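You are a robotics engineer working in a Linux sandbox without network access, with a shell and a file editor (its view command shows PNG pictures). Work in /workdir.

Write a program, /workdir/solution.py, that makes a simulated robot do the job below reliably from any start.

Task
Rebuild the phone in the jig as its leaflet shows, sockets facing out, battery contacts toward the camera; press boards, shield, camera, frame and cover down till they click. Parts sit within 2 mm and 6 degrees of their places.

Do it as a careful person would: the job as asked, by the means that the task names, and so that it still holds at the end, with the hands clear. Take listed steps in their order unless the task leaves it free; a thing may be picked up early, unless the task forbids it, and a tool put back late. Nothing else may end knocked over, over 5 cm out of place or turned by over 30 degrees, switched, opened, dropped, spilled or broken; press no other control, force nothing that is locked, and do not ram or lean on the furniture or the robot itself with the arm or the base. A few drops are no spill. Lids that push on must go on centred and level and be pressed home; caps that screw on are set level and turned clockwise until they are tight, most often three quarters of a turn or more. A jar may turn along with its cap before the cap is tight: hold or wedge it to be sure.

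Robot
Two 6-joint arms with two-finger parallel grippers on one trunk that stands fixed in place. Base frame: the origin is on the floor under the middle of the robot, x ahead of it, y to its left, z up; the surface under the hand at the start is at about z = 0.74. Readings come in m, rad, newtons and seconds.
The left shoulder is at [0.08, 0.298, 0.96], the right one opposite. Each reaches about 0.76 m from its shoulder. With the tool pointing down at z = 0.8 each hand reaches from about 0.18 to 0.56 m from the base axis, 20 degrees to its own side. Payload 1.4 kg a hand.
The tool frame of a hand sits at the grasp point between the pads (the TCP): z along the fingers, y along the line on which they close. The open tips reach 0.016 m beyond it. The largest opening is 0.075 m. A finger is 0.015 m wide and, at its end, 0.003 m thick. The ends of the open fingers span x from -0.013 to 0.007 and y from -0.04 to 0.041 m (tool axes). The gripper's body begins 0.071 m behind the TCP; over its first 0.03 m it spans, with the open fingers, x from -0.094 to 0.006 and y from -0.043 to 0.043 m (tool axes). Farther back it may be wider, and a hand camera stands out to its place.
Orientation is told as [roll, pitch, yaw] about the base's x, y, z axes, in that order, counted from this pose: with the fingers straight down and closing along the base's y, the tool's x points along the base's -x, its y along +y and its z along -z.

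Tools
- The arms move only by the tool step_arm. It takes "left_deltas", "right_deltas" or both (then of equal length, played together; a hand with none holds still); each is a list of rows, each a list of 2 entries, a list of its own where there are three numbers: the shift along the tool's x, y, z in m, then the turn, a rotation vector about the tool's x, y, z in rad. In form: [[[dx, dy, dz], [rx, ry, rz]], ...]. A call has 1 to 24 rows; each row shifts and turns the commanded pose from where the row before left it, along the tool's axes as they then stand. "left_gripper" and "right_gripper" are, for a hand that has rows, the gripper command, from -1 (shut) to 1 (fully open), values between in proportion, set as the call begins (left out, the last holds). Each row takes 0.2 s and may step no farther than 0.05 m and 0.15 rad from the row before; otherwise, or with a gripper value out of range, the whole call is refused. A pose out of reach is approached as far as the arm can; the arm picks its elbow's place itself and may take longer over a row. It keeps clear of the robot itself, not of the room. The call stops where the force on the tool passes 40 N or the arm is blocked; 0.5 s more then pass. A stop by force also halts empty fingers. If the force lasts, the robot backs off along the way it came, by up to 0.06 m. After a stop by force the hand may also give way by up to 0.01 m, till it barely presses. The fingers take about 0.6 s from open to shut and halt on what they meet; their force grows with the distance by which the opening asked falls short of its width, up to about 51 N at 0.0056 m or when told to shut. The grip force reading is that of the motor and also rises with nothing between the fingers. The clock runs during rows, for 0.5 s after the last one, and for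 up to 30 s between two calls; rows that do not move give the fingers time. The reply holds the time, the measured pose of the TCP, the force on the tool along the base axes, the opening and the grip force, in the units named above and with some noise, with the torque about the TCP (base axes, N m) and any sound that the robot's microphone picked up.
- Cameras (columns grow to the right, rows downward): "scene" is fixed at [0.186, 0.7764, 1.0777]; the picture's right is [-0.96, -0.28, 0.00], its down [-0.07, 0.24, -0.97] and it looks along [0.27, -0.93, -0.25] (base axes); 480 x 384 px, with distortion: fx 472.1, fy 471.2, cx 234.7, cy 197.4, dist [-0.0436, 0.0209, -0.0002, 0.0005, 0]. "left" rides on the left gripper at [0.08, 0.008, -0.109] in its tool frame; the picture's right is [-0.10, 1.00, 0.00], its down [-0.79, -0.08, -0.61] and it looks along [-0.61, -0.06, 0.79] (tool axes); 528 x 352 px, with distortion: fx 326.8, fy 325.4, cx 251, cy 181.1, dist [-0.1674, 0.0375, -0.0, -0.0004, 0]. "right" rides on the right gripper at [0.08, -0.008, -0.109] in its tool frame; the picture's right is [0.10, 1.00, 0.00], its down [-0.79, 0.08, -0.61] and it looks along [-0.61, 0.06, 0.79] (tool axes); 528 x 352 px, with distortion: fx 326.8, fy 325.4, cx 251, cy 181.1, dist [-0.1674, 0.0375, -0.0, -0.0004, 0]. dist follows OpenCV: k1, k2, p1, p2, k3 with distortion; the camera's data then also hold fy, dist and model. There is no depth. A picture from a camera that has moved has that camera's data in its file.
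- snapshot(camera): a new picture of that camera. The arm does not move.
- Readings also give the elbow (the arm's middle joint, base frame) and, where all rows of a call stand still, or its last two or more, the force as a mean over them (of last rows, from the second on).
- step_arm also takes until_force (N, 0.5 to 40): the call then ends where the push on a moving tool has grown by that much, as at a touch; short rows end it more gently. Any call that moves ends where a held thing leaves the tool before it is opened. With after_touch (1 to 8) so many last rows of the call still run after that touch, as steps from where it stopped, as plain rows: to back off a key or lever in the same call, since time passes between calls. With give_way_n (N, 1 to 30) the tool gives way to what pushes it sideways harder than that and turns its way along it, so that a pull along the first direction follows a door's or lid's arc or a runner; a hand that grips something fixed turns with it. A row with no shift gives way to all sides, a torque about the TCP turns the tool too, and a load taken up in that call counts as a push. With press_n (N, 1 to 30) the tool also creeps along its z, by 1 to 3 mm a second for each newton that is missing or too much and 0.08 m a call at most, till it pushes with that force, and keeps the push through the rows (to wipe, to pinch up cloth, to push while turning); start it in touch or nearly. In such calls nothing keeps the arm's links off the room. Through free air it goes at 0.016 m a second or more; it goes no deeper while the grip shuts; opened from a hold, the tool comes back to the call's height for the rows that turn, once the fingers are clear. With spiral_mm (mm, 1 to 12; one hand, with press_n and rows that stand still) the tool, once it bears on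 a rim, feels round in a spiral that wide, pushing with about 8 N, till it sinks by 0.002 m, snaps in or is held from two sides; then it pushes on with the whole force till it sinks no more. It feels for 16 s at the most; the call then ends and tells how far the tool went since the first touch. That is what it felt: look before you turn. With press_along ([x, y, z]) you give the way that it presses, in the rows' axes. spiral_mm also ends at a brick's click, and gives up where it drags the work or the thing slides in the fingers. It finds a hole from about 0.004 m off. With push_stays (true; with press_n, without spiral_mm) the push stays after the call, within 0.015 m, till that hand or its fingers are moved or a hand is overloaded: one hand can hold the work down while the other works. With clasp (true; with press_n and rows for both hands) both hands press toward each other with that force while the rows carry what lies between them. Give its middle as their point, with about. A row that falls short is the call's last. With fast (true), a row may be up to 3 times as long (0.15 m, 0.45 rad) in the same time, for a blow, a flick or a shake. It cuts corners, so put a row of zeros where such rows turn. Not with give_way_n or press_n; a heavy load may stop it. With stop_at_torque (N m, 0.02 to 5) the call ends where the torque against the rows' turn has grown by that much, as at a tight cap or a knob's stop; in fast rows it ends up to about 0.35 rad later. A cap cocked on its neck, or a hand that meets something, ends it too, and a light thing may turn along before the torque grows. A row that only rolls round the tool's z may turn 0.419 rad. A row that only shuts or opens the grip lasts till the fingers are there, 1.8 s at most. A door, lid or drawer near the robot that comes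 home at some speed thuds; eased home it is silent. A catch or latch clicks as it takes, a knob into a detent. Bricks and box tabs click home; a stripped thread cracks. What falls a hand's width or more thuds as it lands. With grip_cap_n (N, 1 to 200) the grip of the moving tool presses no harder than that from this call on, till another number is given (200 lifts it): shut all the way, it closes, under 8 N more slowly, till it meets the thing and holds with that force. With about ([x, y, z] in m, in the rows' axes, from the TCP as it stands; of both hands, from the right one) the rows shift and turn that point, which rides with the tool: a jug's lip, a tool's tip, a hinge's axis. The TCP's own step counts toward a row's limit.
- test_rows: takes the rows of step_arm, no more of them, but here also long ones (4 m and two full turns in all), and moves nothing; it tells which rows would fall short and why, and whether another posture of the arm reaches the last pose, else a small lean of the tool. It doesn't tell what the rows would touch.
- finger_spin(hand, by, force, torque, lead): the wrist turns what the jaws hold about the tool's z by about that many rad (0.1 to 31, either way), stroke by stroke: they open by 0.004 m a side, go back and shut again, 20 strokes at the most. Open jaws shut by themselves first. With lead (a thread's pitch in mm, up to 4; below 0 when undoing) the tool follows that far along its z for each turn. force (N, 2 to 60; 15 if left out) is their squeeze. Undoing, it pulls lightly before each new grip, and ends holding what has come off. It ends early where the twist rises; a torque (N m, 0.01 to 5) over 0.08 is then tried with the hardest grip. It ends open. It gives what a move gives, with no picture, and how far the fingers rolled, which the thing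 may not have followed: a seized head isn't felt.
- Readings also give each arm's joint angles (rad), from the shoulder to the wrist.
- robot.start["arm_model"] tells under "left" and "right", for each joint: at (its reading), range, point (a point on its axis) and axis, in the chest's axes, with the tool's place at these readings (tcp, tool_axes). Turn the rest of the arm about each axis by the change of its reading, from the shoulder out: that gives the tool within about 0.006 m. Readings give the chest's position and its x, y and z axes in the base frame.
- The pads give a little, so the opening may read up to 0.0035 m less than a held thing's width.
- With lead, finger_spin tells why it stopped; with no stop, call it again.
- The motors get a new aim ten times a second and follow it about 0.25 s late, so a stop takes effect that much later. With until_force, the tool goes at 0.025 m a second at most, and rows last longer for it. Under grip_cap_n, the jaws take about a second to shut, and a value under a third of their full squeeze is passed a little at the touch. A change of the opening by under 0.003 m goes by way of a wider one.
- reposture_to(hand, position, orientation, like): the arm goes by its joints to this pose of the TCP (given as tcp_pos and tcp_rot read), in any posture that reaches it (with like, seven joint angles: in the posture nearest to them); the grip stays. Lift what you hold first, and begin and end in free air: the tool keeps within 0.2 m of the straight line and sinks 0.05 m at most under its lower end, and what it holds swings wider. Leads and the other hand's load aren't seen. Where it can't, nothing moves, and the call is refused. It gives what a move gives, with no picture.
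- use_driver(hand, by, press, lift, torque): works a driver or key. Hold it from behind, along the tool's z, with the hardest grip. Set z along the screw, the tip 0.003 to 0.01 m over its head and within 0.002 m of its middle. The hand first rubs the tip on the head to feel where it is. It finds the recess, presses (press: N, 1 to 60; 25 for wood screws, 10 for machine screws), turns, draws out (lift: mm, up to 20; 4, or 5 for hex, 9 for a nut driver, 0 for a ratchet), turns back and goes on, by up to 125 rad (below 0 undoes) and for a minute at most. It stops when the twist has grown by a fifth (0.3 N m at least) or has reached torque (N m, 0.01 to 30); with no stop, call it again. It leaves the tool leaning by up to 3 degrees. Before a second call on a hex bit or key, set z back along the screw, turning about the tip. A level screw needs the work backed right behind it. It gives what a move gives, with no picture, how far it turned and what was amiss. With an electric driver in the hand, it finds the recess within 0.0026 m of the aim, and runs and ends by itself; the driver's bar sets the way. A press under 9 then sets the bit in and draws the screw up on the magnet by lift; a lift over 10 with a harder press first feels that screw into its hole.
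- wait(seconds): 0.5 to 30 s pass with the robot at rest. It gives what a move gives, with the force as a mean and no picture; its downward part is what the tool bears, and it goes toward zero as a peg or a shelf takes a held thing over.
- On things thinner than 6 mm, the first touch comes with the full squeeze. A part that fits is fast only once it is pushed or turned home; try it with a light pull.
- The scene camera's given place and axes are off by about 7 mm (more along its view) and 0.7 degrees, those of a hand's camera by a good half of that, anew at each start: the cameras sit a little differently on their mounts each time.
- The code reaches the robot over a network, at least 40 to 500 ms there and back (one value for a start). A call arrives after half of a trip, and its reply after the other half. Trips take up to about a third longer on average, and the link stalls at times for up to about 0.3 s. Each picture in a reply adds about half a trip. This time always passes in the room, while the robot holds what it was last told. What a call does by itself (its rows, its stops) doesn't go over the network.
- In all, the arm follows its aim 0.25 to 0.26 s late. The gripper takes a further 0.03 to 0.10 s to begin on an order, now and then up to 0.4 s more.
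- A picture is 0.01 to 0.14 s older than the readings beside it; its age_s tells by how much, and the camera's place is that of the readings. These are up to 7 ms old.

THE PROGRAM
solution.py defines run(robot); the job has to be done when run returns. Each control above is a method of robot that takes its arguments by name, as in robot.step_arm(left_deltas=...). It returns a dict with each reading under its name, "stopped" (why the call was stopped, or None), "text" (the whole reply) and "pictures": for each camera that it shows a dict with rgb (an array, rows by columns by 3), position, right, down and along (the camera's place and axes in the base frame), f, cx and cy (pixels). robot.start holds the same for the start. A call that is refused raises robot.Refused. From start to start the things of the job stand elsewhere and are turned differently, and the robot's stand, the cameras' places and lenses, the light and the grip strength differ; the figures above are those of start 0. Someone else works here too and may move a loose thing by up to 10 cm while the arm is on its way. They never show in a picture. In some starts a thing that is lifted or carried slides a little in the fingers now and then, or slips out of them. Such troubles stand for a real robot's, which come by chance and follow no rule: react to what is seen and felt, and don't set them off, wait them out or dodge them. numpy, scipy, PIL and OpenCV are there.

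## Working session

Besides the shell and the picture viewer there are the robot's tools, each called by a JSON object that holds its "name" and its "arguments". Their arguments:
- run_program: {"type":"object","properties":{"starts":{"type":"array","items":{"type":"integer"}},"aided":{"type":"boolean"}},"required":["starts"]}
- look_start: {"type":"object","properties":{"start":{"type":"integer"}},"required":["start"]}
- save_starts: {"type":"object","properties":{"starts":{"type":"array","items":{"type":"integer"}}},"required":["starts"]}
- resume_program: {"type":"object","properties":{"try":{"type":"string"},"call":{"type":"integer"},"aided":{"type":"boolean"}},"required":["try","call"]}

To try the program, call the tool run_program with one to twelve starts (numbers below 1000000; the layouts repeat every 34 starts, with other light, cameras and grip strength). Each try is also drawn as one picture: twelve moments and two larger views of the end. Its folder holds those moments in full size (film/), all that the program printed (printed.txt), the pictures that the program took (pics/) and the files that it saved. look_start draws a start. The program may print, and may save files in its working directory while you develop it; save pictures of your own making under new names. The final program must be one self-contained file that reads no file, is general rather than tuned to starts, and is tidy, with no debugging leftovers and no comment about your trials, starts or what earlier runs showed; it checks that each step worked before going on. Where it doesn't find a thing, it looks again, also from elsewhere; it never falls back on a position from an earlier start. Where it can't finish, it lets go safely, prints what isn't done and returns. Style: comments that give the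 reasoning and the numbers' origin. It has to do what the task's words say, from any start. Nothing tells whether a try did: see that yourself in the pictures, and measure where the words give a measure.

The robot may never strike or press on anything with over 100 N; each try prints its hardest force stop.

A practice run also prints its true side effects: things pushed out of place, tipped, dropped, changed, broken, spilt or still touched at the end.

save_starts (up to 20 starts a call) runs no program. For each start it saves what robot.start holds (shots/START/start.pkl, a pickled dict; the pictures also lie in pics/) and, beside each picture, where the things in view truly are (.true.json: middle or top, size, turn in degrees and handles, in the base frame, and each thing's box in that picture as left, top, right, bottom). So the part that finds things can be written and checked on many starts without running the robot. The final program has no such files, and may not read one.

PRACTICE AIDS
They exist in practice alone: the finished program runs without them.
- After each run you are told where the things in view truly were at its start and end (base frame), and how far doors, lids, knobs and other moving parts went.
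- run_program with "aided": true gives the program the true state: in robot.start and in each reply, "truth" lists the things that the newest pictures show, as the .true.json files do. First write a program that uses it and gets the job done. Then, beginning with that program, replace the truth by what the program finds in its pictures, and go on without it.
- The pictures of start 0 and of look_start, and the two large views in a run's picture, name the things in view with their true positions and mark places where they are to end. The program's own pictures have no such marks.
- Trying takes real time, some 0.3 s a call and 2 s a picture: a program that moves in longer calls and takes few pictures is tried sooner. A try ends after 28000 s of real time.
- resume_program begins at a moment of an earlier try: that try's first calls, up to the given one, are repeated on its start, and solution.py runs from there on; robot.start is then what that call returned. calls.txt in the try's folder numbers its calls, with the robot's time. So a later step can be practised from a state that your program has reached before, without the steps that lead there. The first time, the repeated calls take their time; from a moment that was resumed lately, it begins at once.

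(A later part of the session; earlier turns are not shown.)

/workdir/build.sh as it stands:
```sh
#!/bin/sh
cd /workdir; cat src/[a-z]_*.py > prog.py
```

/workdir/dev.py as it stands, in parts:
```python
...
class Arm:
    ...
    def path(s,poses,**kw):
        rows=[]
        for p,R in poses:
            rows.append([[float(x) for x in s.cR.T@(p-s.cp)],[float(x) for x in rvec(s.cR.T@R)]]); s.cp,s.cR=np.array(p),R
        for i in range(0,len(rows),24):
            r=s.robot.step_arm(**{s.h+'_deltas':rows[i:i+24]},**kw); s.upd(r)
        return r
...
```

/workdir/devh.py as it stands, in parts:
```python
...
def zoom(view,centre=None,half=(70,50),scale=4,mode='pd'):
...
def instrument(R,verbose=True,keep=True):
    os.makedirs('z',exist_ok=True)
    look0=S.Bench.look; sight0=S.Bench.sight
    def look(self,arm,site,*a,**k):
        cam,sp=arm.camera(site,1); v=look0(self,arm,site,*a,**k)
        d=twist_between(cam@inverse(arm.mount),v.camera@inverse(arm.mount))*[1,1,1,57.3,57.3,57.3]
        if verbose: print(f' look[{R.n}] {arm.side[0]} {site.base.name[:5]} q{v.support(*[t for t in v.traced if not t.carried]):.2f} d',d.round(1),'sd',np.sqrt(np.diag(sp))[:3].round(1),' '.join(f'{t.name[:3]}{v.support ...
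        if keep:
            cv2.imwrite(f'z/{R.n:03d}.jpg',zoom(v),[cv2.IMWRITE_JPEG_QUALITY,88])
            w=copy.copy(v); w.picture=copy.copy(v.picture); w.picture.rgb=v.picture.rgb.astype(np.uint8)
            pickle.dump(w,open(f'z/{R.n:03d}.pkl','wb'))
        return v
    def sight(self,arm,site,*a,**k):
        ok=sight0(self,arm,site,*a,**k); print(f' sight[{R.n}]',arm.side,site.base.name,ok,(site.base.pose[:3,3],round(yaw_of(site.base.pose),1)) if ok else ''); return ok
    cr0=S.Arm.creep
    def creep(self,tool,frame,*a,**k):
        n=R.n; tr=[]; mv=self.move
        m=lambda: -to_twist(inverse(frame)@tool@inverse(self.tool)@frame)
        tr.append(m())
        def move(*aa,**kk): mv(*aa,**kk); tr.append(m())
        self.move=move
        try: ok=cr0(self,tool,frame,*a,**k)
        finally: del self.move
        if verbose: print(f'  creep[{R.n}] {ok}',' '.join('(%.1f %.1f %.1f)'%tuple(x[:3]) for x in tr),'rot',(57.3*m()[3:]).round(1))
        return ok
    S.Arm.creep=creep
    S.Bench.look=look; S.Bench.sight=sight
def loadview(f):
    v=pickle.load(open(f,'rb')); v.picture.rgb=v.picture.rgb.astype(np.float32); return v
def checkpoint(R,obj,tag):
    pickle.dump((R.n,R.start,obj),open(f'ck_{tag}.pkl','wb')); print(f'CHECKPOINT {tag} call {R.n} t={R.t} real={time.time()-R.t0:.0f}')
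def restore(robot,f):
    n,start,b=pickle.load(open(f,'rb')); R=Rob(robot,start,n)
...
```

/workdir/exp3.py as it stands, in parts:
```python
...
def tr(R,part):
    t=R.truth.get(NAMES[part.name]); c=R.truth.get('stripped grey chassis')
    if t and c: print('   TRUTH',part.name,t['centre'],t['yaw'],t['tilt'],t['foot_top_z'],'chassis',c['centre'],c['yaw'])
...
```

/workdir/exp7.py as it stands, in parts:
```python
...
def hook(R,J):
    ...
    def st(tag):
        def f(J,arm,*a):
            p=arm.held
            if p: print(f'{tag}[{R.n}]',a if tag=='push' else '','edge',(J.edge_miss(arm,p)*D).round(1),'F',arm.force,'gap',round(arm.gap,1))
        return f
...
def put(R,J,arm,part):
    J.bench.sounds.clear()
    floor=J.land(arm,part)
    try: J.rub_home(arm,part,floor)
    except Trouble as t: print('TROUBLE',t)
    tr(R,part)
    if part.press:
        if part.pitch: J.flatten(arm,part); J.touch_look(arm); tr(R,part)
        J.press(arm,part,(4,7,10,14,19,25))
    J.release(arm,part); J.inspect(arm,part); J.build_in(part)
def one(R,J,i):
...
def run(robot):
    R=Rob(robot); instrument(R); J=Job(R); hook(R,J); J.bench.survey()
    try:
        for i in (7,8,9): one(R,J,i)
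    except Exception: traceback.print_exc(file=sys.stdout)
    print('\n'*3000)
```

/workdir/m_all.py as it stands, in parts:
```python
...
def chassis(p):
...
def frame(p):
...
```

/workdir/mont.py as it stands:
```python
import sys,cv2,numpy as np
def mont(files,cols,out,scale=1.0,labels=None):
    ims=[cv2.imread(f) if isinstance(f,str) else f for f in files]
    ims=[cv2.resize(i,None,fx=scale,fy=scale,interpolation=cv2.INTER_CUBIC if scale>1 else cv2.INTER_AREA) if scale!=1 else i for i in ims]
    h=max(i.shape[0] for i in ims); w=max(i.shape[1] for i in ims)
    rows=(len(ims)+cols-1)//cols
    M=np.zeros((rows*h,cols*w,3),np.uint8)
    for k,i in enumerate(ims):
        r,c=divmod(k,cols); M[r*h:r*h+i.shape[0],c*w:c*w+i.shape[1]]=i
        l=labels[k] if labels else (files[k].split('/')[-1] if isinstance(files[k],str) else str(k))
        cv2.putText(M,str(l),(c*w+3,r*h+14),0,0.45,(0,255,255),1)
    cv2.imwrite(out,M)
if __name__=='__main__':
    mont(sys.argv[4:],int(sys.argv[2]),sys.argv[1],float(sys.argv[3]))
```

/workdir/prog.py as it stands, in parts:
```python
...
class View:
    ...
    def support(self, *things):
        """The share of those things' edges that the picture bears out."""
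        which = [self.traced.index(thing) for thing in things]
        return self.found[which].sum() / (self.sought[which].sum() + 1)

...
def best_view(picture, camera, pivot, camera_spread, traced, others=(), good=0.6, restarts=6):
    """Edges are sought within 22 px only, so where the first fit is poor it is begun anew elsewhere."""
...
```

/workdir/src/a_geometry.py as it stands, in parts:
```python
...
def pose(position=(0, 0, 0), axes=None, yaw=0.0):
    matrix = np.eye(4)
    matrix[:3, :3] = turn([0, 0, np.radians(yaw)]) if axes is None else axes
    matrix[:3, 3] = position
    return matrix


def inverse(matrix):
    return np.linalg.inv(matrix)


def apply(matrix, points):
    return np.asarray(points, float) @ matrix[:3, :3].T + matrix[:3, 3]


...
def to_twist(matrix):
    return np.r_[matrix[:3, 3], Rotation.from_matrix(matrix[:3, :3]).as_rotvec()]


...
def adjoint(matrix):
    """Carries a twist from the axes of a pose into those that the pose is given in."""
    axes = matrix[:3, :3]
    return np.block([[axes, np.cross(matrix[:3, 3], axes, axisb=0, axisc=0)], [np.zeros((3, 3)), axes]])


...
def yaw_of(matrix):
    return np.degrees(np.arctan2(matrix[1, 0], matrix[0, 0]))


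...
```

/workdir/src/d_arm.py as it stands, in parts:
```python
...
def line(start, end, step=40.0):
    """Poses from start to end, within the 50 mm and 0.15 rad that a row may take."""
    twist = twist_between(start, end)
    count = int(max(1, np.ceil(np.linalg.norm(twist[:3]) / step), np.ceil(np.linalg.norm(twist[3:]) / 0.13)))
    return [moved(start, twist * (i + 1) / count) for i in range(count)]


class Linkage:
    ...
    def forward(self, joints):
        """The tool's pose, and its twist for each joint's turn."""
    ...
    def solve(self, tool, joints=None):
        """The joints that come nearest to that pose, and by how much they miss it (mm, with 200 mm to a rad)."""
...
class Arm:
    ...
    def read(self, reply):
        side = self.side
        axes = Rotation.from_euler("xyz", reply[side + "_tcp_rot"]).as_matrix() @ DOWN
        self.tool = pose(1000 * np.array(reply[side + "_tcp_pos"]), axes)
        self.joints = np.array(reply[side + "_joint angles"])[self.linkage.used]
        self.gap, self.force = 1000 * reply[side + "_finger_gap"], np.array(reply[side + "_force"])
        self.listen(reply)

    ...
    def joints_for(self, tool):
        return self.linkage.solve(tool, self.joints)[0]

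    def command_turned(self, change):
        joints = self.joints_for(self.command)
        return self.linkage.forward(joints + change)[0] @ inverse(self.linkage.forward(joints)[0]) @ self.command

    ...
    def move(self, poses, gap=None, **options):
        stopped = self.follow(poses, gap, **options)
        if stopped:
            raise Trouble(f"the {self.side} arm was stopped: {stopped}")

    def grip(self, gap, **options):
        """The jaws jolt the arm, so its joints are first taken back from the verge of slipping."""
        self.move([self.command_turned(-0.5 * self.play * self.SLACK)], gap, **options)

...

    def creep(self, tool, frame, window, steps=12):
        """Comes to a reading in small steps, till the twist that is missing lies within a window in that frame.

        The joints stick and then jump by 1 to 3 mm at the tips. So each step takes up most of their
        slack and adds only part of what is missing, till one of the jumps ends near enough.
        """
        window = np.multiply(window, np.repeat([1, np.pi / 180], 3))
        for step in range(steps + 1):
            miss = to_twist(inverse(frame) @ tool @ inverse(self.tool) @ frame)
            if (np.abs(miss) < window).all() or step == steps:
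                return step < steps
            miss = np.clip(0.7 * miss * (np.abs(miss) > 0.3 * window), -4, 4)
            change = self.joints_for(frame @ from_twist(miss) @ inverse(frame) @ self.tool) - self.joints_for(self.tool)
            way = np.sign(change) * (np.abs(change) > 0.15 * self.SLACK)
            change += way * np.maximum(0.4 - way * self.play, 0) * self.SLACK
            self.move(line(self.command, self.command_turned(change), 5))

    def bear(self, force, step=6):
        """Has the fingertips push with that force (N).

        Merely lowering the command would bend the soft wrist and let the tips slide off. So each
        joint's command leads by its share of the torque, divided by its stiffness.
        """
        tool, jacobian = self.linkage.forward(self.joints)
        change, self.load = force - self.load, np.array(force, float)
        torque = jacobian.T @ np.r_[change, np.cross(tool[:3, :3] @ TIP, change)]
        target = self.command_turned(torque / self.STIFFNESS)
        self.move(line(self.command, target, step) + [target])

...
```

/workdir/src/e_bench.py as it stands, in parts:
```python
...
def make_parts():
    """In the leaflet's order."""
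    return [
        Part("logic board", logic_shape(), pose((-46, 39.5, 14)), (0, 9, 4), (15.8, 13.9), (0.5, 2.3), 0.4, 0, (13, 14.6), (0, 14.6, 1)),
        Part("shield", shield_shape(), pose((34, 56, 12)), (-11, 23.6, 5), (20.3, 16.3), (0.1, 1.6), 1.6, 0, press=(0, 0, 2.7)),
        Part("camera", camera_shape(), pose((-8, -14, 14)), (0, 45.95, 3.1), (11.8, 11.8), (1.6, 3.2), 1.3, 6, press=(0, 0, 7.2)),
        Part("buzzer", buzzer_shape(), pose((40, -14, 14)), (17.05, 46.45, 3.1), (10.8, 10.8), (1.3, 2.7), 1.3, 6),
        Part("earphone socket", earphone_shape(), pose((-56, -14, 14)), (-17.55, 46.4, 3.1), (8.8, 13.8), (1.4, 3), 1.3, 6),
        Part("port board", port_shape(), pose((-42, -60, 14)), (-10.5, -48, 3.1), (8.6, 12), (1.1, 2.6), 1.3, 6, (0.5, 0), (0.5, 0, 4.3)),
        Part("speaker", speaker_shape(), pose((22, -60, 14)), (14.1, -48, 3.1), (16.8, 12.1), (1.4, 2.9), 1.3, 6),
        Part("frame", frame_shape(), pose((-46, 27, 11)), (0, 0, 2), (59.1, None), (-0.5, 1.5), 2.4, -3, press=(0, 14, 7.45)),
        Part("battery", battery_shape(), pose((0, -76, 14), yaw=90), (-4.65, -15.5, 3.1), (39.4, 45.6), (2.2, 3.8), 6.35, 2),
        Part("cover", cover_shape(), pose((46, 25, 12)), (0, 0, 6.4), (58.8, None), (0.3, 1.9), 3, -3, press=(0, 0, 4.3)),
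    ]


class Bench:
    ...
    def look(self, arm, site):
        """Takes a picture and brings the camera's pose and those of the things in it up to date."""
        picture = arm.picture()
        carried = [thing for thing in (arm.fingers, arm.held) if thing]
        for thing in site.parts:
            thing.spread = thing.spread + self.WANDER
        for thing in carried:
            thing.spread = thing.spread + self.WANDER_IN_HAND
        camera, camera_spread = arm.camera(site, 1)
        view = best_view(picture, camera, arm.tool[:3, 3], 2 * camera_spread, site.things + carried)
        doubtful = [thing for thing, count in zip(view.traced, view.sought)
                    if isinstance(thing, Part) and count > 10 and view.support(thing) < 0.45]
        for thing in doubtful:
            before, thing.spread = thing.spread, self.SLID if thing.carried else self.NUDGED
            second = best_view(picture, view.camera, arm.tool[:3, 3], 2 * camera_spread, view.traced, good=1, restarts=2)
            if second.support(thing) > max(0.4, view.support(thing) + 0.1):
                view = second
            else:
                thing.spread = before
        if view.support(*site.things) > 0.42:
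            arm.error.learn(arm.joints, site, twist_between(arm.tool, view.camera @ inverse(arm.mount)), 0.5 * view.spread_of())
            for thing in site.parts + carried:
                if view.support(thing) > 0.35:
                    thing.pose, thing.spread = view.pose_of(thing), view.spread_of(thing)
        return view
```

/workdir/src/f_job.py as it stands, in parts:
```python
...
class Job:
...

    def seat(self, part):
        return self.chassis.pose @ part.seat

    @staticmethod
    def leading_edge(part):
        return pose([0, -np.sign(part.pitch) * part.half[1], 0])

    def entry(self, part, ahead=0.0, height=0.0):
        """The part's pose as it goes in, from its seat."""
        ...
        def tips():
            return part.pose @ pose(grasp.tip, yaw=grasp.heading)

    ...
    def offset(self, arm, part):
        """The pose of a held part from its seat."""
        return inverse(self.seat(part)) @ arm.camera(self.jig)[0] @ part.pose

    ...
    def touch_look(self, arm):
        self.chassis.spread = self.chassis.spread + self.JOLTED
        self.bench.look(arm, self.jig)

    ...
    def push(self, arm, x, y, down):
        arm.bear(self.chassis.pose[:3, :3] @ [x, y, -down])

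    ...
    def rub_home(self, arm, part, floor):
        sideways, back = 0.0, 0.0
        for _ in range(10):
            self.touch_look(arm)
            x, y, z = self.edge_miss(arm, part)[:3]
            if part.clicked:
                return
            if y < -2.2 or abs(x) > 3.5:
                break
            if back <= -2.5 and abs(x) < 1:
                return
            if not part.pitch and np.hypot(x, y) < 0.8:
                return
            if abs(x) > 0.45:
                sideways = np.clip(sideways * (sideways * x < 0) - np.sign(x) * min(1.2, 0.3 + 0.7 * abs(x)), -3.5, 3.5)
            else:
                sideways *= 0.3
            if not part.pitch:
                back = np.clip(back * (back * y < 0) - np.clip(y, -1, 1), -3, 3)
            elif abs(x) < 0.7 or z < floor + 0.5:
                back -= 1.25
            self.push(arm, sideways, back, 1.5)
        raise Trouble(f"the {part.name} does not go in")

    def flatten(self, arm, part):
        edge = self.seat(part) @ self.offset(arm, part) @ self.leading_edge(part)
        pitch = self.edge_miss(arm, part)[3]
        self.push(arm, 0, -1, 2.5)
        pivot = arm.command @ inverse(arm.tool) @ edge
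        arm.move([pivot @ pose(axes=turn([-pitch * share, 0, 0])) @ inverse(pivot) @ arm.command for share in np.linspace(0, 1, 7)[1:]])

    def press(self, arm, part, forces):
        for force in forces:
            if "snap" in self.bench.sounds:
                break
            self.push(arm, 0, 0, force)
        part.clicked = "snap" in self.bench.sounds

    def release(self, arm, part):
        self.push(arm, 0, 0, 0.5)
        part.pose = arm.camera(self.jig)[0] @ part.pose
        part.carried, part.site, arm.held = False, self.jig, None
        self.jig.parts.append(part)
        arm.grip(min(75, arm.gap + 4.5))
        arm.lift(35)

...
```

```bash
cd /workdir; grep -v '^$' runs/020_start0/printed.txt | cut -c1-190 | head -120
```

```text
 sight[3] left jig True (array([539.45,  36.26, 764.  ]), np.float64(-89.6))
 sight[3] left white board True (array([460.91, 229.58, 740.  ]), np.float64(-120.0))
 sight[3] left grey board True (array([ 506.75, -136.77,  740.  ]), np.float64(-118.7))
===== frame 3 4.6
right 0 40
 sight[6] right grey board True (array([ 506.75, -136.77,  740.  ]), np.float64(-118.7))
 look[8] r grey  q0.76 d [ 3.9 -5.2  1.1 -0.4  1.   0.4] sd [5.3 4.6 4.4] gre0.48 fra0.80 cov0.82 fin0.84
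  creep[15] True (-5.2 2.6 18.2) (-1.0 1.7 16.8) (-1.3 -0.5 12.8) (-1.5 -0.7 8.4) (-2.5 2.4 7.5) (-0.6 -0.2 2.7) (-0.5 -0.2 1.0) rot [0.1 0.1 0.2]
 look[16] r grey  q0.63 d [1.4 0.4 0.8 0.3 0.2 0.2] sd [1.1 1.  1. ] gre0.43 fra0.62 cov0.75 fin0.84
  creep[18] True (-1.4 0.7 8.7) (-0.2 -0.0 3.5) (0.5 -0.6 -0.2) rot [-0.3 -0.   0.2]
 look[20] r grey  q0.58 d [ 0.2  0.  -0.4 -0.   0.   0.1] sd [0.4 0.3 0.3] gre0.22 fra0.57 cov0.70 fin0.82
picked[21] tip [-0.12 -0.19  0.09] rot [-0.24  0.1   0.05] 58.0
 sight[23] right jig True (array([539.45,  36.26, 764.  ]), np.float64(-89.6))
 look[25] r jig q0.70 d [ 1.8  0.3 -0.5  0.1  0.4 -0. ] sd [2.4 2.6 1.7] jig0.85 cha0.67 fin0.83 fra0.31
  creep[27] True (-0.4 0.6 4.9) (-0.6 0.2 1.6) rot [-0.   0.2  0.1]
 look[28] r jig q0.57 d [ 0.4 -0.4 -0.4 -0.   0.2 -0. ] sd [1.  0.9 0.7] jig0.67 cha0.55 fin0.86 fra0.37
  creep[40] False (-0.4 1.0 6.2) (-0.2 0.5 1.0) (0.8 -0.8 -1.8) (1.5 -0.1 -1.9) (2.8 0.8 -1.2) (-0.9 -1.0 -1.4) (-0.8 1.2 0.7) (-1.2 1.5 0.9) (-1.5 0.8 -0.3) (0.5 0.2 -1.4) (0.3 -0.0 -1.3) (
 look[41] r jig q0.50 d [-0.1  1.  -1.6 -0.2 -0.   0.1] sd [0.4 0.4 0.4] jig0.54 cha0.45 fin0.85 fra0.44
  creep[50] True (0.7 -1.5 -3.0) (1.6 -2.1 -2.1) (0.8 -1.8 -0.4) (-0.4 -1.3 0.0) (-1.7 -0.9 0.6) (-0.4 1.7 1.7) (-0.7 0.6 0.6) (-0.7 0.6 0.7) (0.8 0.4 0.4) (0.1 -0.3 0.0) rot [ 0.  -0.1 -0. 
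 look[51] r jig q0.43 d [-0.5 -0.  -0.3 -0.1 -0.1  0.1] sd [0.3 0.3 0.3] jig0.47 cha0.39 fin0.85 fra0.39
hover[51]  edge [ 0.1  1.   4.  -2.9 -0.2 -0.1] F [ 3.   3.7 -1.5] gap 58.0
   TRUTH frame [0.524, 0.048, 0.777] -90.0 3 [0.77, 0.784] chassis [0.523, 0.048, 0.767] -90.0
CHECKPOINT 7h call 51 t=83.1 real=98
push[55] (0, 0, 1.5) edge [ 0.   0.2  2.9 -3.1 -0.1  0. ] F [0.8 1.3 0.6] gap 58.0
land[55]  edge [ 0.   0.2  2.9 -3.1 -0.1  0. ] F [0.8 1.3 0.6] gap 58.0
 look[56] r jig q0.44 d [-0.3  0.7  0.7 -0.  -0.   0.1] sd [0.3 0.3 0.3] jig0.49 cha0.39 fin0.86 fra0.39
touch_look[56]  edge [-0.7  0.6  3.7 -3.1 -0.2 -0.1] F [0.8 1.3 0.6] gap 58.0
push[57] (np.float64(0.7585072482376258), -1.25, 1.5) edge [-0.7 -2.1  2.  -3.6 -0.5  0.3] F [ 1.   0.1 -0.1] gap 58.0
 look[58] r jig q0.41 d [ 0.9 -0.7  0.2 -0.1 -0.  -0. ] sd [0.3 0.3 0.3] jig0.44 cha0.38 fin0.85 fra0.39
touch_look[58]  edge [-0.7 -2.1  2.  -3.6 -0.5  0.3] F [ 1.   0.1 -0.1] gap 58.0
push[59] (np.float64(1.5428185945250605), -2.5, 1.5) edge [ 0.4 -2.1  0.6 -3.7 -0.6  0.2] F [-2.1 -3.7  0.4] gap 58.0
 look[60] r jig q0.47 d [ 1.4  0.1  0.9  0.  -0.  -0.1] sd [0.3 0.3 0.3] jig0.50 cha0.44 fin0.85 fra0.43
touch_look[60]  edge [ 0.8 -1.2  1.9 -3.2 -0.6 -0.1] F [-2.1 -3.7  0.4] gap 58.0
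   TRUTH frame [0.522, 0.047, 0.776] -90.0 3 [0.768, 0.783] chassis [0.523, 0.048, 0.767] -90.0
push[61] (0, -1, 2.5) edge [-0.5 -1.3  2.2 -3.1 -0.4 -0.1] F [0.4 0.1 0.9] gap 58.0
   [62] stopped=None ['heard: snap']
flatten[62]  edge [-2.  -0.3 -0.7 -0.7  0.5  0. ] F [1.9 0.6 2. ] gap 58.0
 look[63] r jig q0.49 d [ 0.7 -1.9  0.2 -0.3 -0.1 -0.4] sd [0.6 0.6 0.6] jig0.63 cha0.31 fin0.86 fra0.41
touch_look[63]  edge [ 0.7  0.6  0.2  0.3  0.3 -0.5] F [1.9 0.6 2. ] gap 58.0
   TRUTH frame [0.523, 0.048, 0.77] -90.0 0 [0.766, 0.774] chassis [0.523, 0.048, 0.767] -90.0
push[64] (0, 0, 0.5) edge [ 1.5  1.6  1.6  0.8  0.  -0.7] F [2.4 1.8 0.1] gap 58.0
 look[69] r jig q0.74 d [-0.7  0.8  0.2 -0.1  0.   0.2] sd [1.2 1.1 1.1] jig0.74 cha0.63 fra0.79 fin0.82
INSPECT[69] frame [ 0.14  0.09 -0.19 -0.31  0.22  0.38] sd [0.1 0.5 0.2 0.2 0.3 0.1] clicked True
   TRUTH frame [0.523, 0.048, 0.77] -90.0 0 [0.766, 0.774] chassis [0.523, 0.048, 0.767] -90.0
CHECKPOINT 7e call 69 t=118.8 real=144
===== battery 69 118.8
left -90 20
 look[72] l grey  q0.78 d [ 8.5  5.7 -5.7  1.2 -0.  -0.3] sd [6.5 3.7 3.6] gre0.85 bat0.86 cov0.52 fin0.77
  creep[75] True (0.2 2.3 5.0) (1.3 1.6 2.6) (-1.0 -0.5 0.5) rot [0.  0.2 0.4]
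 look[76] l grey  q0.75 d [ 0.6 -0.1 -0.9  0.1 -0.  -0.1] sd [1.1 1.1 1. ] gre0.76 bat0.78 cov0.62 fin0.79
  creep[88] False (-1.4 0.1 6.5) (-0.4 1.5 5.2) (0.9 -0.8 1.3) (-0.4 1.1 1.5) (1.2 0.2 -0.7) (-1.5 0.1 -1.5) (0.4 -2.0 0.0) (0.3 1.2 3.7) (0.1 2.5 3.0) (0.9 -1.2 -4.5) (-1.7 -2.6 -3.6) (0.7 
 look[90] l grey  q0.72 d [-0.6 -0.2 -0.2 -0.   0.1  0.1] sd [0.3 0.3 0.3] gre0.75 bat0.82 cov0.48 fin0.02
  creep[96] True (1.1 2.5 5.1) (1.3 3.4 4.2) (0.6 0.7 4.0) (0.8 2.1 4.0) (0.9 1.7 3.1) (-0.1 0.2 -0.5) rot [ 0.3 -0.2  0.1]
 look[98] l grey  q0.71 d [-0.3 -0.4  0.2  0.  -0.  -0. ] sd [0.3 0.3 0.3] gre0.72 bat0.75 cov0.58 fin0.70
  creep[111] False (0.4 -1.0 -1.4) (-0.4 -2.0 -1.3) (0.9 1.4 3.5) (2.6 2.7 3.2) (-2.8 -0.9 -2.5) (-1.1 -3.0 -0.4) (-0.0 2.2 2.8) (0.3 1.7 0.6) (-1.0 -2.6 -4.0) (-2.5 -2.1 -2.5) (-1.2 -1.5 -1
 look[113] l grey  q0.71 d [ 1.8  1.4 -0.1  0.   0.   0.3] sd [0.3 0.3 0.3] gre0.74 bat0.75 cov0.52 fin0.69
picked[114] tip [2.42 0.03 2.2 ] rot [-0.18 -0.38 -0.16] 45.0
 look[116] l jig q0.77 d [ 7.1 -5.1  0.1 -0.2  0.1 -0.3] sd [5.5 5.7 3.2] jig0.73 cha0.79 fin0.73 bat0.85
  creep[120] True (-1.0 -2.0 5.5) (-0.7 -3.8 -3.0) (0.1 2.0 5.6) (0.0 -0.7 -1.9) rot [ 0.1  0.1 -0.4]
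 look[121] l jig q0.76 d [ 1.8  0.8  0.7 -0.1  0.   0.1] sd [1.  1.  0.9] jig0.81 cha0.72 fin0.71 bat0.60
  creep[123] True (-0.6 0.8 4.3) (0.6 1.7 3.5) (-0.1 -0.2 -0.3) rot [ 0.2  0.1 -0.3]
 look[124] l jig q0.77 d [ 0.4  0.9 -0.2 -0.   0.   0.1] sd [0.3 0.3 0.3] jig0.80 cha0.74 fin0.71 bat0.68
  creep[130] True (-0.9 -0.0 -0.3) (-1.9 -0.3 -0.7) (1.2 -0.7 3.5) (1.8 3.3 3.1) (0.8 2.7 2.7) (0.3 -0.3 1.0) (0.5 0.3 -0.2) rot [ 0.1 -0.3 -0.2]
 look[131] l jig q0.76 d [-0.1 -0.7  0.9 -0.  -0.   0. ] sd [0.3 0.3 0.3] jig0.80 cha0.72 fin0.72 bat0.61
  creep[139] True (1.4 0.1 0.8) (1.0 0.4 0.1) (-1.1 -1.4 -3.0) (-0.9 -1.9 -2.7) (-1.2 -1.4 1.8) (0.5 -0.3 1.8) (-0.8 1.5 1.7) (0.6 0.6 -0.6) (0.3 -0.3 -0.7) rot [-0.1  0.2 -0.2]
 look[140] l jig q0.77 d [ 0.5  0.5 -0.7 -0.   0.1  0.1] sd [0.3 0.3 0.3] jig0.80 cha0.74 fin0.71 bat0.70
  creep[142] True (-0.4 0.3 -1.5) (-0.7 0.3 -1.1) (-0.5 0.8 -0.1) rot [-0.1  0.2  0. ]
 look[143] l jig q0.76 d [ 0.2  0.2 -0.4  0.   0.1  0. ] sd [0.3 0.3 0.3] jig0.80 cha0.73 fin0.72 bat0.65
hover[143]  edge [-0.5  2.2  7.7  1.8  0.2 -0. ] F [ 0.5  0.2 -1.2] gap 45.0
   TRUTH battery [0.509, 0.053, 0.778] -91.0 2 [0.774, 0.782] chassis [0.523, 0.048, 0.767] -90.0
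CHECKPOINT 8h call 143 t=205.3 real=224
push[147] (0, 0, 1.5) edge [-0.   3.4  5.2  2.1  0.   0. ] F [ 0.9  0.8 -0.1] gap 45.0
land[147]  edge [-0.   3.4  5.2  2.1  0.   0. ] F [ 0.9  0.8 -0.1] gap 45.0
 look[148] l jig q0.77 d [ 0.  -0.1  0.3  0.  -0.  -0.1] sd [0.3 0.3 0.3] jig0.80 cha0.75 fin0.71 bat0.74
touch_look[148]  edge [ 0.1  3.4  5.7  2.   0.1 -0.2] F [ 0.9  0.8 -0.1] gap 45.0
push[149] (0.0, -1.25, 1.5) edge [ 0.5  1.8  5.6  1.7  0.2 -0.3] F [ 2.9 -0.8  0.7] gap 45.0
 look[150] l jig q0.78 d [ 0.8  0.9  0.2  0.  -0.1  0.1] sd [0.3 0.3 0.3] jig0.80 cha0.76 fin0.72 bat0.77
touch_look[150]  edge [-0.4  2.6  5.8  1.7  0.2 -0.2] F [ 2.9 -0.8  0.7] gap 45.0
push[151] (0.0, -2.5, 1.5) edge [-0.4 -1.1  5.9  1.   0.3 -0.3] F [ 2.5 -0.9  0.4] gap 45.0
 look[152] l jig q0.79 d [ 1.1  1.1  0.3  0.  -0.1  0.1] sd [0.3 0.3 0.3] jig0.80 cha0.78 fin0.71 bat0.80
touch_look[152]  edge [-0.8 -0.7  6.   1.3  0.4 -0. ] F [ 2.5 -0.9  0.4] gap 45.0
   TRUTH battery [0.506, 0.053, 0.776] -91.0 2 [0.772, 0.78] chassis [0.523, 0.048, 0.767] -90.0
push[153] (0, 0, 0.5) edge [-1.8  1.9  6.1  1.7  0.4  0.2] F [-1.4  0.7  0.3] gap 45.0
 look[157] l jig q0.80 d [ 0.3  0.8 -0.7 -0.1  0.1  0.2] sd [0.5 0.5 0.5] jig0.76 cha0.81 bat0.83 fin0.78
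INSPECT[157] battery [ 0.64  0.45  1.14 -0.27 -1.82  0.64] sd [0.3 0.1 0.4 0.5 0.4 0.3] clicked False
   TRUTH battery [0.507, 0.052, 0.77] -90.0 0 [0.767, 0.774] chassis [0.523, 0.048, 0.767] -90.0
CHECKPOINT 8e call 157 t=220.8 real=244
===== cover 157 220.8
right 0 35
 look[160] r grey  q0.63 d [-0.3  0.7 -0.1 -0.1 -0.2 -0. ] sd [2.3 2.  2. ] gre0.38 cov0.87 fin0.82
  creep[164] True (-5.1 3.6 9.4) (-1.3 0.3 3.7) (-0.4 2.4 2.8) (1.2 -1.2 -0.8) rot [ 0.2 -0.  -0.4]
 look[165] r grey  q0.59 d [ 1.2 -1.3 -0.2  0.2  0.2 -0. ] sd [1.  0.9 0.9] gre0.43 cov0.64 fin0.85
  creep[172] True (2.0 0.4 5.8) (-0.7 2.1 2.2) (-1.0 1.0 0.8) (1.0 -0.9 -1.0) (0.7 -1.0 -0.9) (0.5 -0.7 -0.7) (0.2 -0.5 -0.8) (0.5 0.2 -0.1) rot [-0.2 -0.  -0.4]
 look[174] r grey  q0.60 d [ 0.   0.4 -0.3 -0.  -0.   0. ] sd [0.4 0.4 0.3] gre0.50 cov0.63 fin0.81
picked[175] tip [ 0.03 -0.41  1.44] rot [-0.42 -0.21 -0.35] 58.0
 look[177] r jig q0.84 d [ 1.9 -0.4  0.6 -0.3 -0.  -0. ] sd [0.7 0.7 0.7] jig0.72 cha0.85 fin0.84 cov0.50
  creep[180] True (-0.8 0.0 9.1) (-0.6 0.9 6.6) (1.2 -0.4 0.5) rot [-0.3 -0.   0.1]
 look[181] r jig q0.35 d [-0.8  0.5 -0.5  0.  -0.  -0. ] sd [0.6 0.6 0.5] jig0.57 cha0.26 fin0.84 cov0.45
  creep[185] True (1.3 -0.5 5.9) (-1.2 -0.5 2.6) (-1.9 1.6 3.1) (-0.6 0.1 0.3) (-0.3 0.1 -0.0) rot [ 0.1  0.1 -0.1]
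 look[186] r jig q0.31 d [-0.2 -0.9 -0.3 -0.  -0.  -0.1] sd [0.6 0.6 0.6] jig0.62 cha0.20 fin0.85 cov0.46
hover[186]  edge [-0.4  1.5  4.6 -2.9  0.1 -0.1] F [0.  1.5 1.6] gap 58.0
   TRUTH cover [0.524, 0.048, 0.78] -91.0 3 [0.775, 0.786] chassis [0.523, 0.048, 0.767] -90.0
CHECKPOINT 9h call 186 t=259.7 real=284
push[191] (0, 0, 1.5) edge [-0.3  1.2 -1.5 -2.7 -0.  -0.2] F [2.1 1.6 4. ] gap 58.0
land[191]  edge [-0.3  1.2 -1.5 -2.7 -0.  -0.2] F [2.1 1.6 4. ] gap 58.0
 look[192] r jig q0.36 d [ 0.3 -0.6  0.2 -0.1 -0.   0. ] sd [0.6 0.6 0.6] jig0.58 cha0.25 fin0.83 cov0.53
touch_look[192]  edge [-0.3  1.2 -1.5 -2.7 -0.  -0.2] F [2.1 1.6 4. ] gap 58.0
push[193] (0.0, -1.25, 1.5) edge [-1.5  0.2 -2.  -2.8  0.1  0.1] F [-0.5 -0.9  4.8] gap 58.0
 look[194] r jig q0.31 d [-2.7 -1.8  0.2 -0.1 -0.  -0.1] sd [0.6 0.6 0.6] jig0.25 cha0.53 fin0.83 cov0.49
touch_look[194]  edge [-1.5  0.2 -2.  -2.8  0.1  0.1] F [-0.5 -0.9  4.8] gap 58.0
push[195] (np.float64(1.2), -2.5, 1.5) edge [-0.9 -0.3 -2.2 -2.7 -0.2  0. ] F [ 0.5 -0.9  3.4] gap 58.0
 look[196] r jig q0.35 d [-1.6 -1.1  0.5 -0.1 -0.1 -0.2] sd [0.6 0.6 0.6] jig0.34 cha0.35 fin0.83 cov0.49
touch_look[196]  edge [-0.9 -0.3 -2.2 -2.7 -0.2  0. ] F [ 0.5 -0.9  3.4] gap 58.0
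   TRUTH cover [0.523, 0.048, 0.775] -91.0 2 [0.77, 0.779] chassis [0.523, 0.048, 0.767] -90.0
push[197] (0, -1, 2.5) edge [-1.2 -0.3 -2.2 -2.7 -0.2  0.1] F [-3.2 -2.6  3.8] gap 58.0
flatten[198]  edge [-1.   0.2 -0.1 -0.5 -0.2 -0.1] F [2.8 2.6 6.8] gap 58.0
 look[199] r jig q0.43 d [ 1.3 -1.1  0.8 -0.1 -0.1 -0.1] sd [0.5 0.5 0.5] jig0.56 cha0.36 fin0.84 cov0.54
touch_look[199]  edge [ 1.   1.7 -0.1 -1.4 -0.2 -0.6] F [2.8 2.6 6.8] gap 58.0
   TRUTH cover [0.523, 0.048, 0.774] -91.0 2 [0.77, 0.778] chassis [0.523, 0.048, 0.767] -90.0
push[200] (0, 0, 4) edge [ 1.9  2.4 -0.4 -1.1  0.  -0.6] F [1.7 2.5 7.7] gap 58.0
```

```bash
cd /workdir; grep -v '^$' runs/020_start0/printed.txt | cut -c1-190 | sed -n '121,160p'; ls runs/020_start0/z | tr '\n' ' '; python3 - <<'EOF'
import sys; sys.path.insert(0,'/workdir')
from devh import *
from mont import mont
ims=[];ls=[]
for n in (25,51,60,63,69,152,157,186,192,199):
    v=loadview(f'/workdir/runs/020_start0/z/{n:03d}.pkl')
    c=[at for t,at in v.placed if t.name=='chassis'][0]
    ims.append(zoom(v,apply(c,[0,-10,8]),(150,95),1.6,'pd')); ls.append(n)
mont(ims,2,'/workdir/v/a.png',labels=ls)
EOF
```

```text
push[201] (0, 0, 7) edge [ 1.5  1.6 -1.4 -1.  -0.2 -0.6] F [-1.  -1.   9.5] gap 58.0
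push[202] (0, 0, 10) edge [ 2.7  1.9 -2.7 -1.  -0.2 -0.6] F [ 2.1  2.2 13.6] gap 58.0
push[203] (0, 0, 14) edge [ 2.1 -0.2 -4.5 -1.1 -0.4 -0.5] F [-3.2 -0.4 16.1] gap 58.0
push[204] (0, 0, 19) edge [ 2.6 -1.1 -8.2 -1.5 -0.6 -0.4] F [-2.4 -2.  20. ] gap 58.0
   [205] stopped='stopped in row 8 (right hand): the arm was blocked (hand on something outside); the commanded pose is now the measured one' ['stops so far: 1']
push[205] (0, 0, 25) edge [ 2.3  3.3 -0.9  0.2 -0.8 -0.8] F [-0.8  1.2  2.9] gap 58.0
Traceback (most recent call last):
  File "/workdir/exp7.py", line 40, in run
    for i in (7,8,9): one(R,J,i)
                      ~~~^^^^^^^
  File "/workdir/exp7.py", line 36, in one
    put(R,J,g.arm,part); checkpoint(R,J,f'{i}e')
    ~~~^^^^^^^^^^^^^^^^
  File "/workdir/exp7.py", line 30, in put
    J.press(arm,part,(4,7,10,14,19,25))
    ~~~~~~~^^^^^^^^^^^^^^^^^^^^^^^^^^^^
  File "/workdir/prog.py", line 1229, in press
    self.push(arm, 0, 0, force)
    ~~~~~~~~~^^^^^^^^^^^^^^^^^^
  File "/workdir/exp7.py", line 9, in g
    try: return f(self,*a,**k)
                ~^^^^^^^^^^^^^
  File "/workdir/prog.py", line 1179, in push
    arm.bear(self.chassis.pose[:3, :3] @ [x, y, -down])
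    ~~~~~~~~^^^^^^^^^^^^^^^^^^^^^^^^^^^^^^^^^^^^^^^^^^^
  File "/workdir/prog.py", line 849, in bear
    self.move(line(self.command, target, step) + [target])
    ~~~~~~~~~^^^^^^^^^^^^^^^^^^^^^^^^^^^^^^^^^^^^^^^^^^^^^
  File "/workdir/prog.py", line 800, in move
    raise Trouble(f"the {self.side} arm was stopped: {stopped}")
prog.Trouble: the right arm was stopped: stopped in row 8 (right hand): the arm was blocked (hand on something outside); the commanded pose is now the measured one
008.jpg 008.pkl 016.jpg 016.pkl 020.jpg 020.pkl 025.jpg 025.pkl 028.jpg 028.pkl 041.jpg 041.pkl 051.jpg 051.pkl 056.jpg 056.pkl 058.jpg 058.pkl 060.jpg 060.pkl 063.jpg 063.pkl 069.jpg 069.pkl 072.jpg 072.pkl 076.jpg 076.pkl 090.jpg 090.pkl 098.jpg 098.pkl 113.jpg 113.pkl 116.jpg 116.pkl 121.jpg 121.pkl 124.jpg 124.pkl 131.jpg 131.pkl 140.jpg 140.pkl 143.jpg 143.pkl 148.jpg 148.pkl 150.jpg 150.pkl 152.jpg 152.pkl 157.jpg 157.pkl 160.jpg 160.pkl 165.jpg 165.pkl 174.jpg 174.pkl 177.jpg 177.pkl 181.jpg 181.pkl 186.jpg 186.pkl 192.jpg 192.pkl 194.jpg 194.pkl 196.jpg 196.pkl 199.jpg 199.pkl 
```

View /workdir/v/a.png

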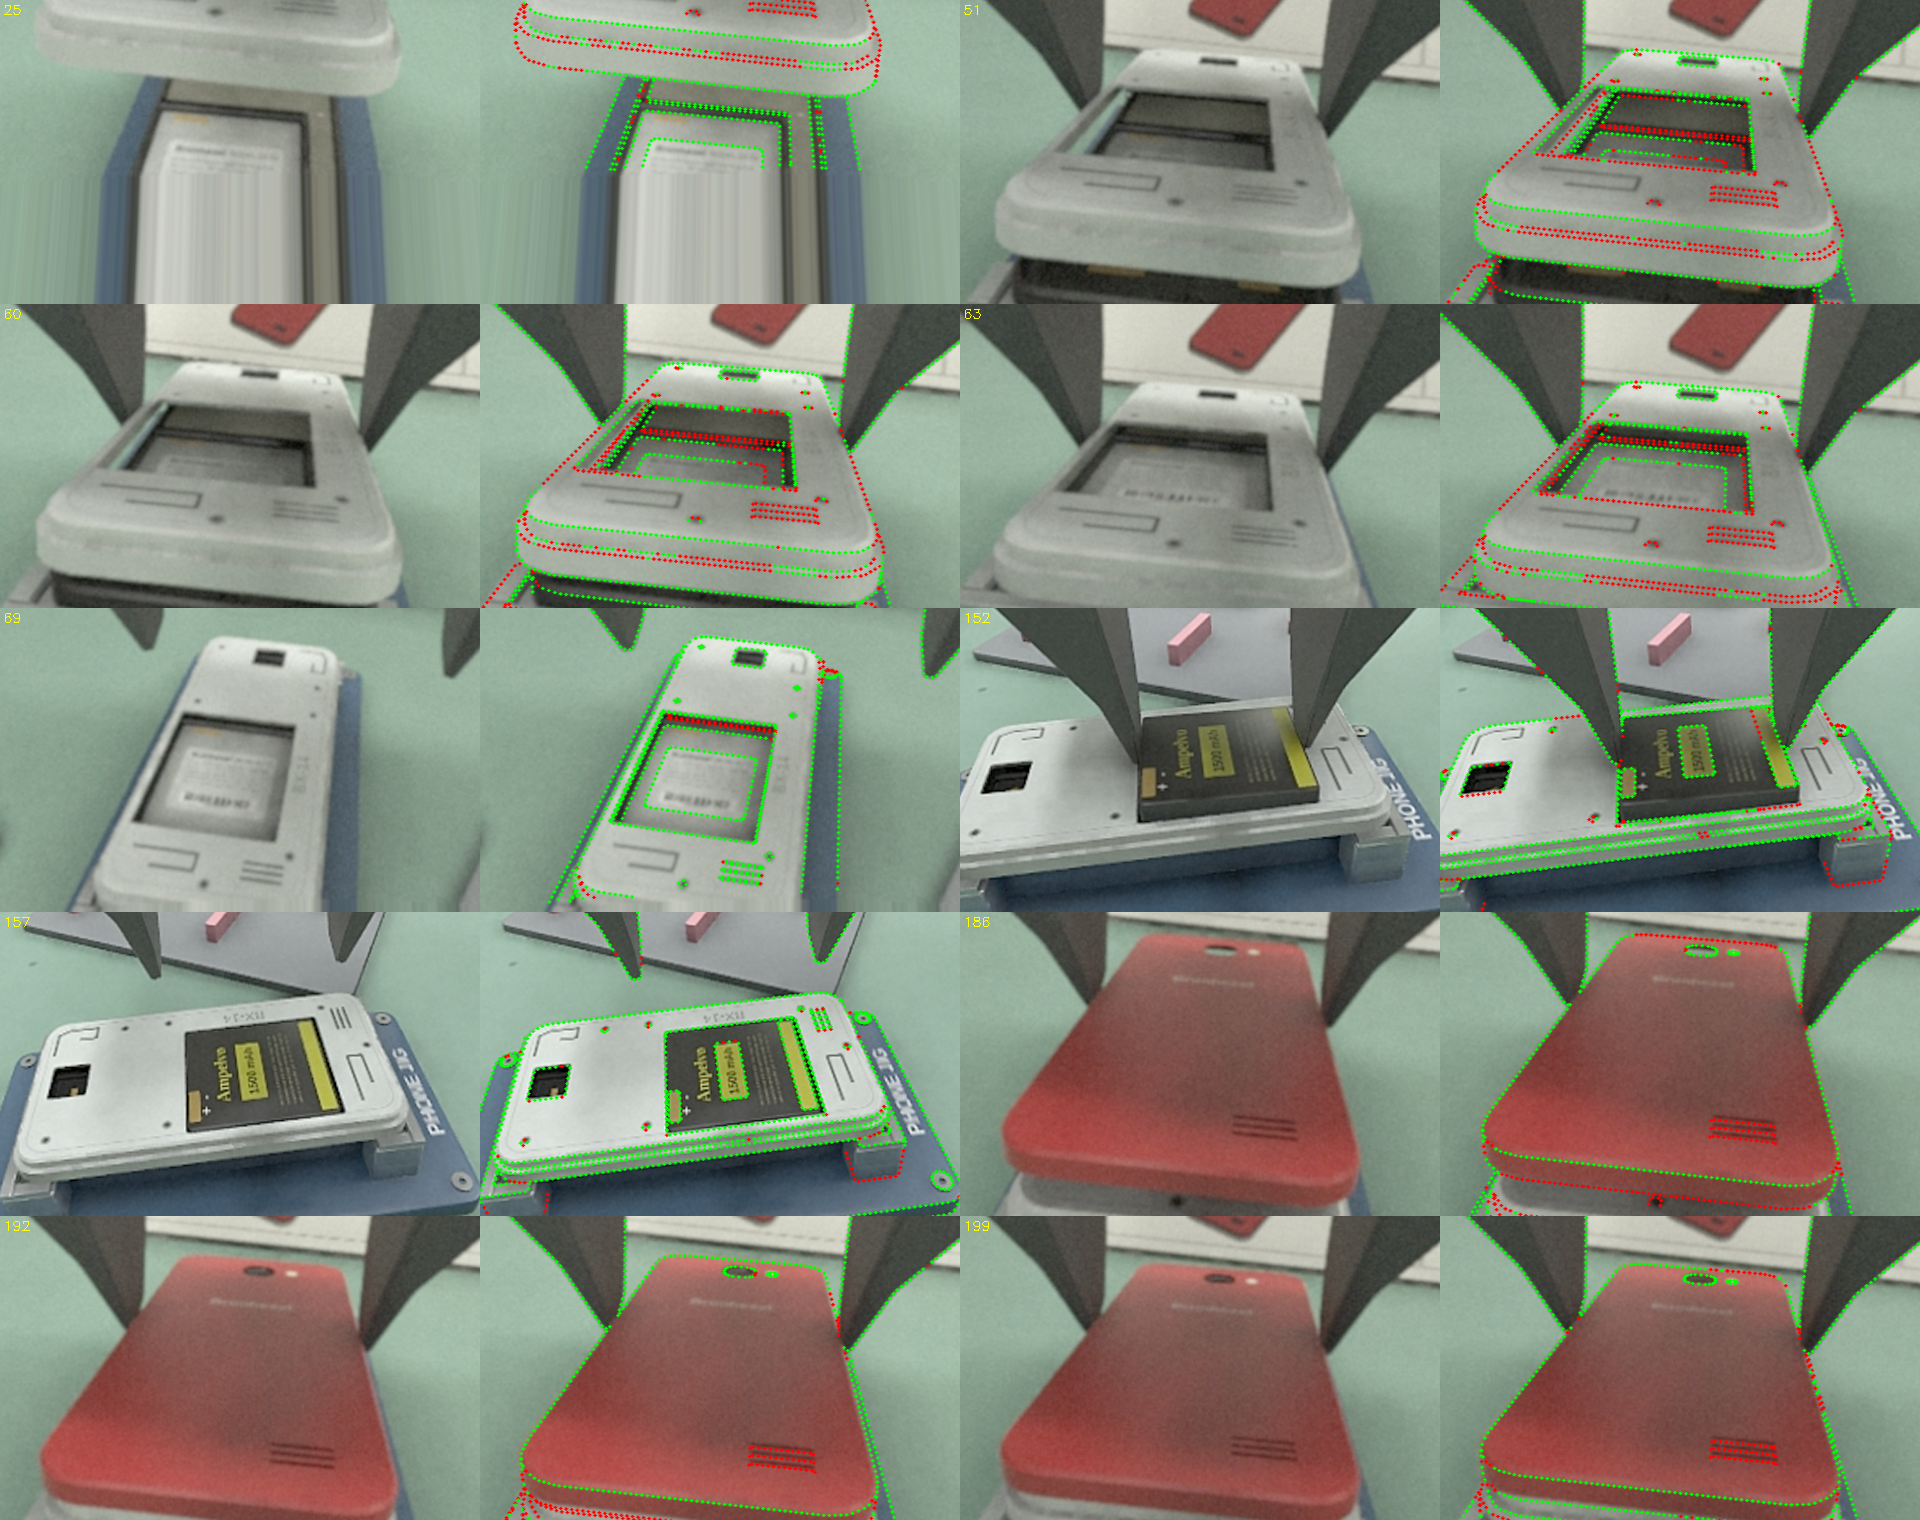

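```bash
cd /workdir && python3 - <<'EOF'
s=open('src/d_arm.py').read()
a=s.index('    def creep('); b=s.index('    def bear(')
s=s[:a]+'''    def creep(self, tool, frame, window, steps=12):
        """Comes to a reading in small steps, till the twist that is missing lies within a window in that frame.

        The joints stick and then jump by 1 to 3 mm at the tips. So each step adds only part of what
        is missing, with as little turning of the joints as will do, till a jump ends near enough.
        """
        window = np.multiply(window, np.repeat([1, np.pi / 180], 3))
        for step in range(steps + 1):
            miss = to_twist(inverse(frame) @ tool @ inverse(self.tool) @ frame) / window
            if np.abs(miss).max() < 1 or step == steps:
                return step < steps
            slopes = adjoint(inverse(frame) @ pose(self.tool[:3, 3])) @ self.linkage.forward(self.joints)[1] / window[:, None]
            change = np.linalg.solve(slopes.T @ slopes + np.diag(0.03 * (slopes ** 2).sum(0)), slopes.T @ miss)
            self.move(line(self.command, self.command_turned(0.8 * change), 5))

'''+s[b:]
open('src/d_arm.py','w').write(s)

s=open('src/e_bench.py').read()
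s=s.replace('(-0.5, 1.5), 2.4, -3, press=(0, 14, 7.45))','(-0.5, 1.5), 2.4, -2.5, (0, -28), (0, 14, 7.45))').replace('(0.3, 1.9), 3, -3, press=(0, 0, 4.3))','(0.3, 1.9), 3.3, -2.5, (0, -28), (0, 0, 4.3))')
s=s.replace('''        view = best_view(picture, camera, arm.tool[:3, 3], 2 * camera_spread, site.things + carried)
''','''        unsure = np.trace(camera_spread[:3, :3]) > 3 ** 2
        view = best_view(picture, camera, arm.tool[:3, 3], 2 * camera_spread, site.things + carried, good=0.55, restarts=5 * unsure)
''').replace('''if isinstance(thing, Part) and count > 10 and view.support(thing) < 0.45]''','''if isinstance(thing, Part) and count > 10 and view.support(thing) < 0.3]''')
open('src/e_bench.py','w').write(s)

s=open('src/f_job.py').read()
s=s.replace('''    def seat(self, part):
        return self.chassis.pose @ part.seat
''','''    def seat(self, part):
        """The shield goes on the logic board, the battery and the cover into and onto the frame, as these truly sit."""
        bearer = {"shield": "logic board", "battery": "frame", "cover": "frame"}.get(part.name)
        for other, at in self.bench.built.items():
            if other.name == bearer:
                return self.chassis.pose @ pose([*at[:2, 3], other.seat[2, 3]], yaw=yaw_of(at)) @ inverse(other.seat) @ part.seat
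        return self.chassis.pose @ part.seat
''')
s=s.replace('''            if part.clicked:
                return
''','''            if "snap" in self.bench.sounds:
                return
''')
a=s.index('    def press('); b=s.index('    def release(')
s=s[:a]+'''    def press(self, arm, part):
        if part.pitch > 0:
            arm.grip(0, grip_cap_n=5)
        sideways = 0
        for force in (3, 4.5, 6, 8, 11):
            if "snap" in self.bench.sounds:
                break
            if part.pitch < 0 and force > 3:
                self.touch_look(arm)
                x = apply(self.offset(arm, part), [0, -part.half[1], 0])[0]
                sideways = sideways * (sideways * x < 0) - np.clip(2 * x, -2, 2)
            self.push(arm, sideways, -2.5 if part.pitch < 0 else -1 * (part.pitch > 0), force)
        part.clicked = "snap" in self.bench.sounds

'''+s[b:]
open('src/f_job.py','w').write(s)

s=open('exp7.py').read()
s=s.replace('''        if part.pitch: J.flatten(arm,part); J.touch_look(arm); tr(R,part)
        J.press(arm,part,(4,7,10,14,19,25))
''','''        J.press(arm,part); J.touch_look(arm); tr(R,part)
''').replace("for i in (7,8,9)","for i in range(10)")
s=s.replace("    print('\\n'*3000)","    pickle.dump((R.start['arm_model'],R.jl),open('joints.pkl','wb')); print('\\n'*3000)")
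s=s.replace("print(f'{tag}[{R.n}]',a if tag=='push' else ''","print(f'{tag}[{R.n}]',np.round(a,1) if tag=='push' else ''")
open('exp7.py','w').write(s)
s=open('devh.py').read()
s=s.replace("    S.Arm.creep=creep\n","""    S.Arm.creep=creep
    fo0=S.Arm.follow; R.jl=[]
    def follow(self,poses,*a,**k):
        b=(self.joints_for(self.command),self.joints_for(self.tool)); r=fo0(self,poses,*a,**k)
        R.jl.append((R.n,self.side,sys._getframe(2).f_code.co_name,len(poses),*b,self.joints_for(self.command),self.joints_for(self.tool),self.force)); return r
    S.Arm.follow=follow
""")
s=s.replace("v=look0(self,arm,site,*a,**k)\n","t0=time.process_time(); v=look0(self,arm,site,*a,**k); t0=time.process_time()-t0\n").replace("{site.base.name[:5]} q","{t0:.1f}s q")
open('devh.py','w').write(s)
EOF
./build.sh; python3 -c "import exp7"
```

```text
(no output)
```

{"name": "run_program", "arguments": {"starts": [41], "aided": true}}

```text
start 41: the program ran to its end; ended at 225 s after 193 calls; force stops 0; side effects: none; picture: runs/021_start41/film.png
truly, at the start (base frame, m): blue earphone socket middle [0.509, 0.185, 0.756], turned -87.0 degrees; round gold buzzer motor middle [0.514, 0.089, 0.756], turned -87.0 degrees; black ringer speaker middle [0.467, 0.105, 0.756], turned -87.0 degrees; slim black battery middle [0.395, -0.159, 0.757], turned -19.0 degrees; teal logic board middle [0.563, 0.177, 0.756], turned -87.0 degrees; silver shield cover middle [0.584, 0.098, 0.753], turned -87.0 degrees; square camera module middle [0.512, 0.137, 0.758], turned -87.0 degrees; green port board middle [0.464, 0.168, 0.756], turned -87.0 degrees; white middle frame middle [0.507, -0.15, 0.755], turned -109.0 degrees; red back cover middle [0.475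, -0.236, 0.755], turned -109.0 degrees; grey parts board middle [0.466, -0.184, 0.749], turned -109.0 degrees; cracked display middle [0.453, 0.403, 0.756], turned -90.0 degrees; stripped grey chassis middle [0.523, -0.002, 0.767], turned -90.0 degrees; black spares board middle [0.453, 0.403, 0.747], turned -90.0 degrees; white parts board middle [0.526, 0.129, 0.747], turned -87.0 degrees; red scrap tray middle [0.578, 0.388, 0.75], turned -90.0 degrees
truly, at the end (base frame, m): blue earphone socket middle [0.509, 0.185, 0.756], turned -87.0 degrees; round gold buzzer motor middle [0.564, 0.09, 0.748], turned -55.0 degrees; black ringer speaker middle [0.467, 0.105, 0.756], turned -87.0 degrees; teal logic board middle [0.532, -0.002, 0.77], turned -90.0 degrees; silver shield cover middle [0.546, 0.009, 0.771], turned -89.0 degrees; square camera module middle [0.569, -0.002, 0.771], turned -89.0 degrees; green port board middle [0.464, 0.168, 0.756], turned -87.0 degrees; white middle frame middle [0.507, -0.15, 0.755], turned -109.0 degrees; white parts board middle [0.526, 0.129, 0.747], turned -87.0 degrees; stripped grey chassis middle [0.523, -0.002, 0.767], turned -90.0 degrees; phone rebuild leaflet middle [0.765, 0.022, 0.873], turned -85.0 degrees; grey parts board middle [0.466, -0.184, 0.749], turned -109.0 degrees; red scrap tray middle [0.578, 0.388, 0.75], turned -90.0 degrees
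```

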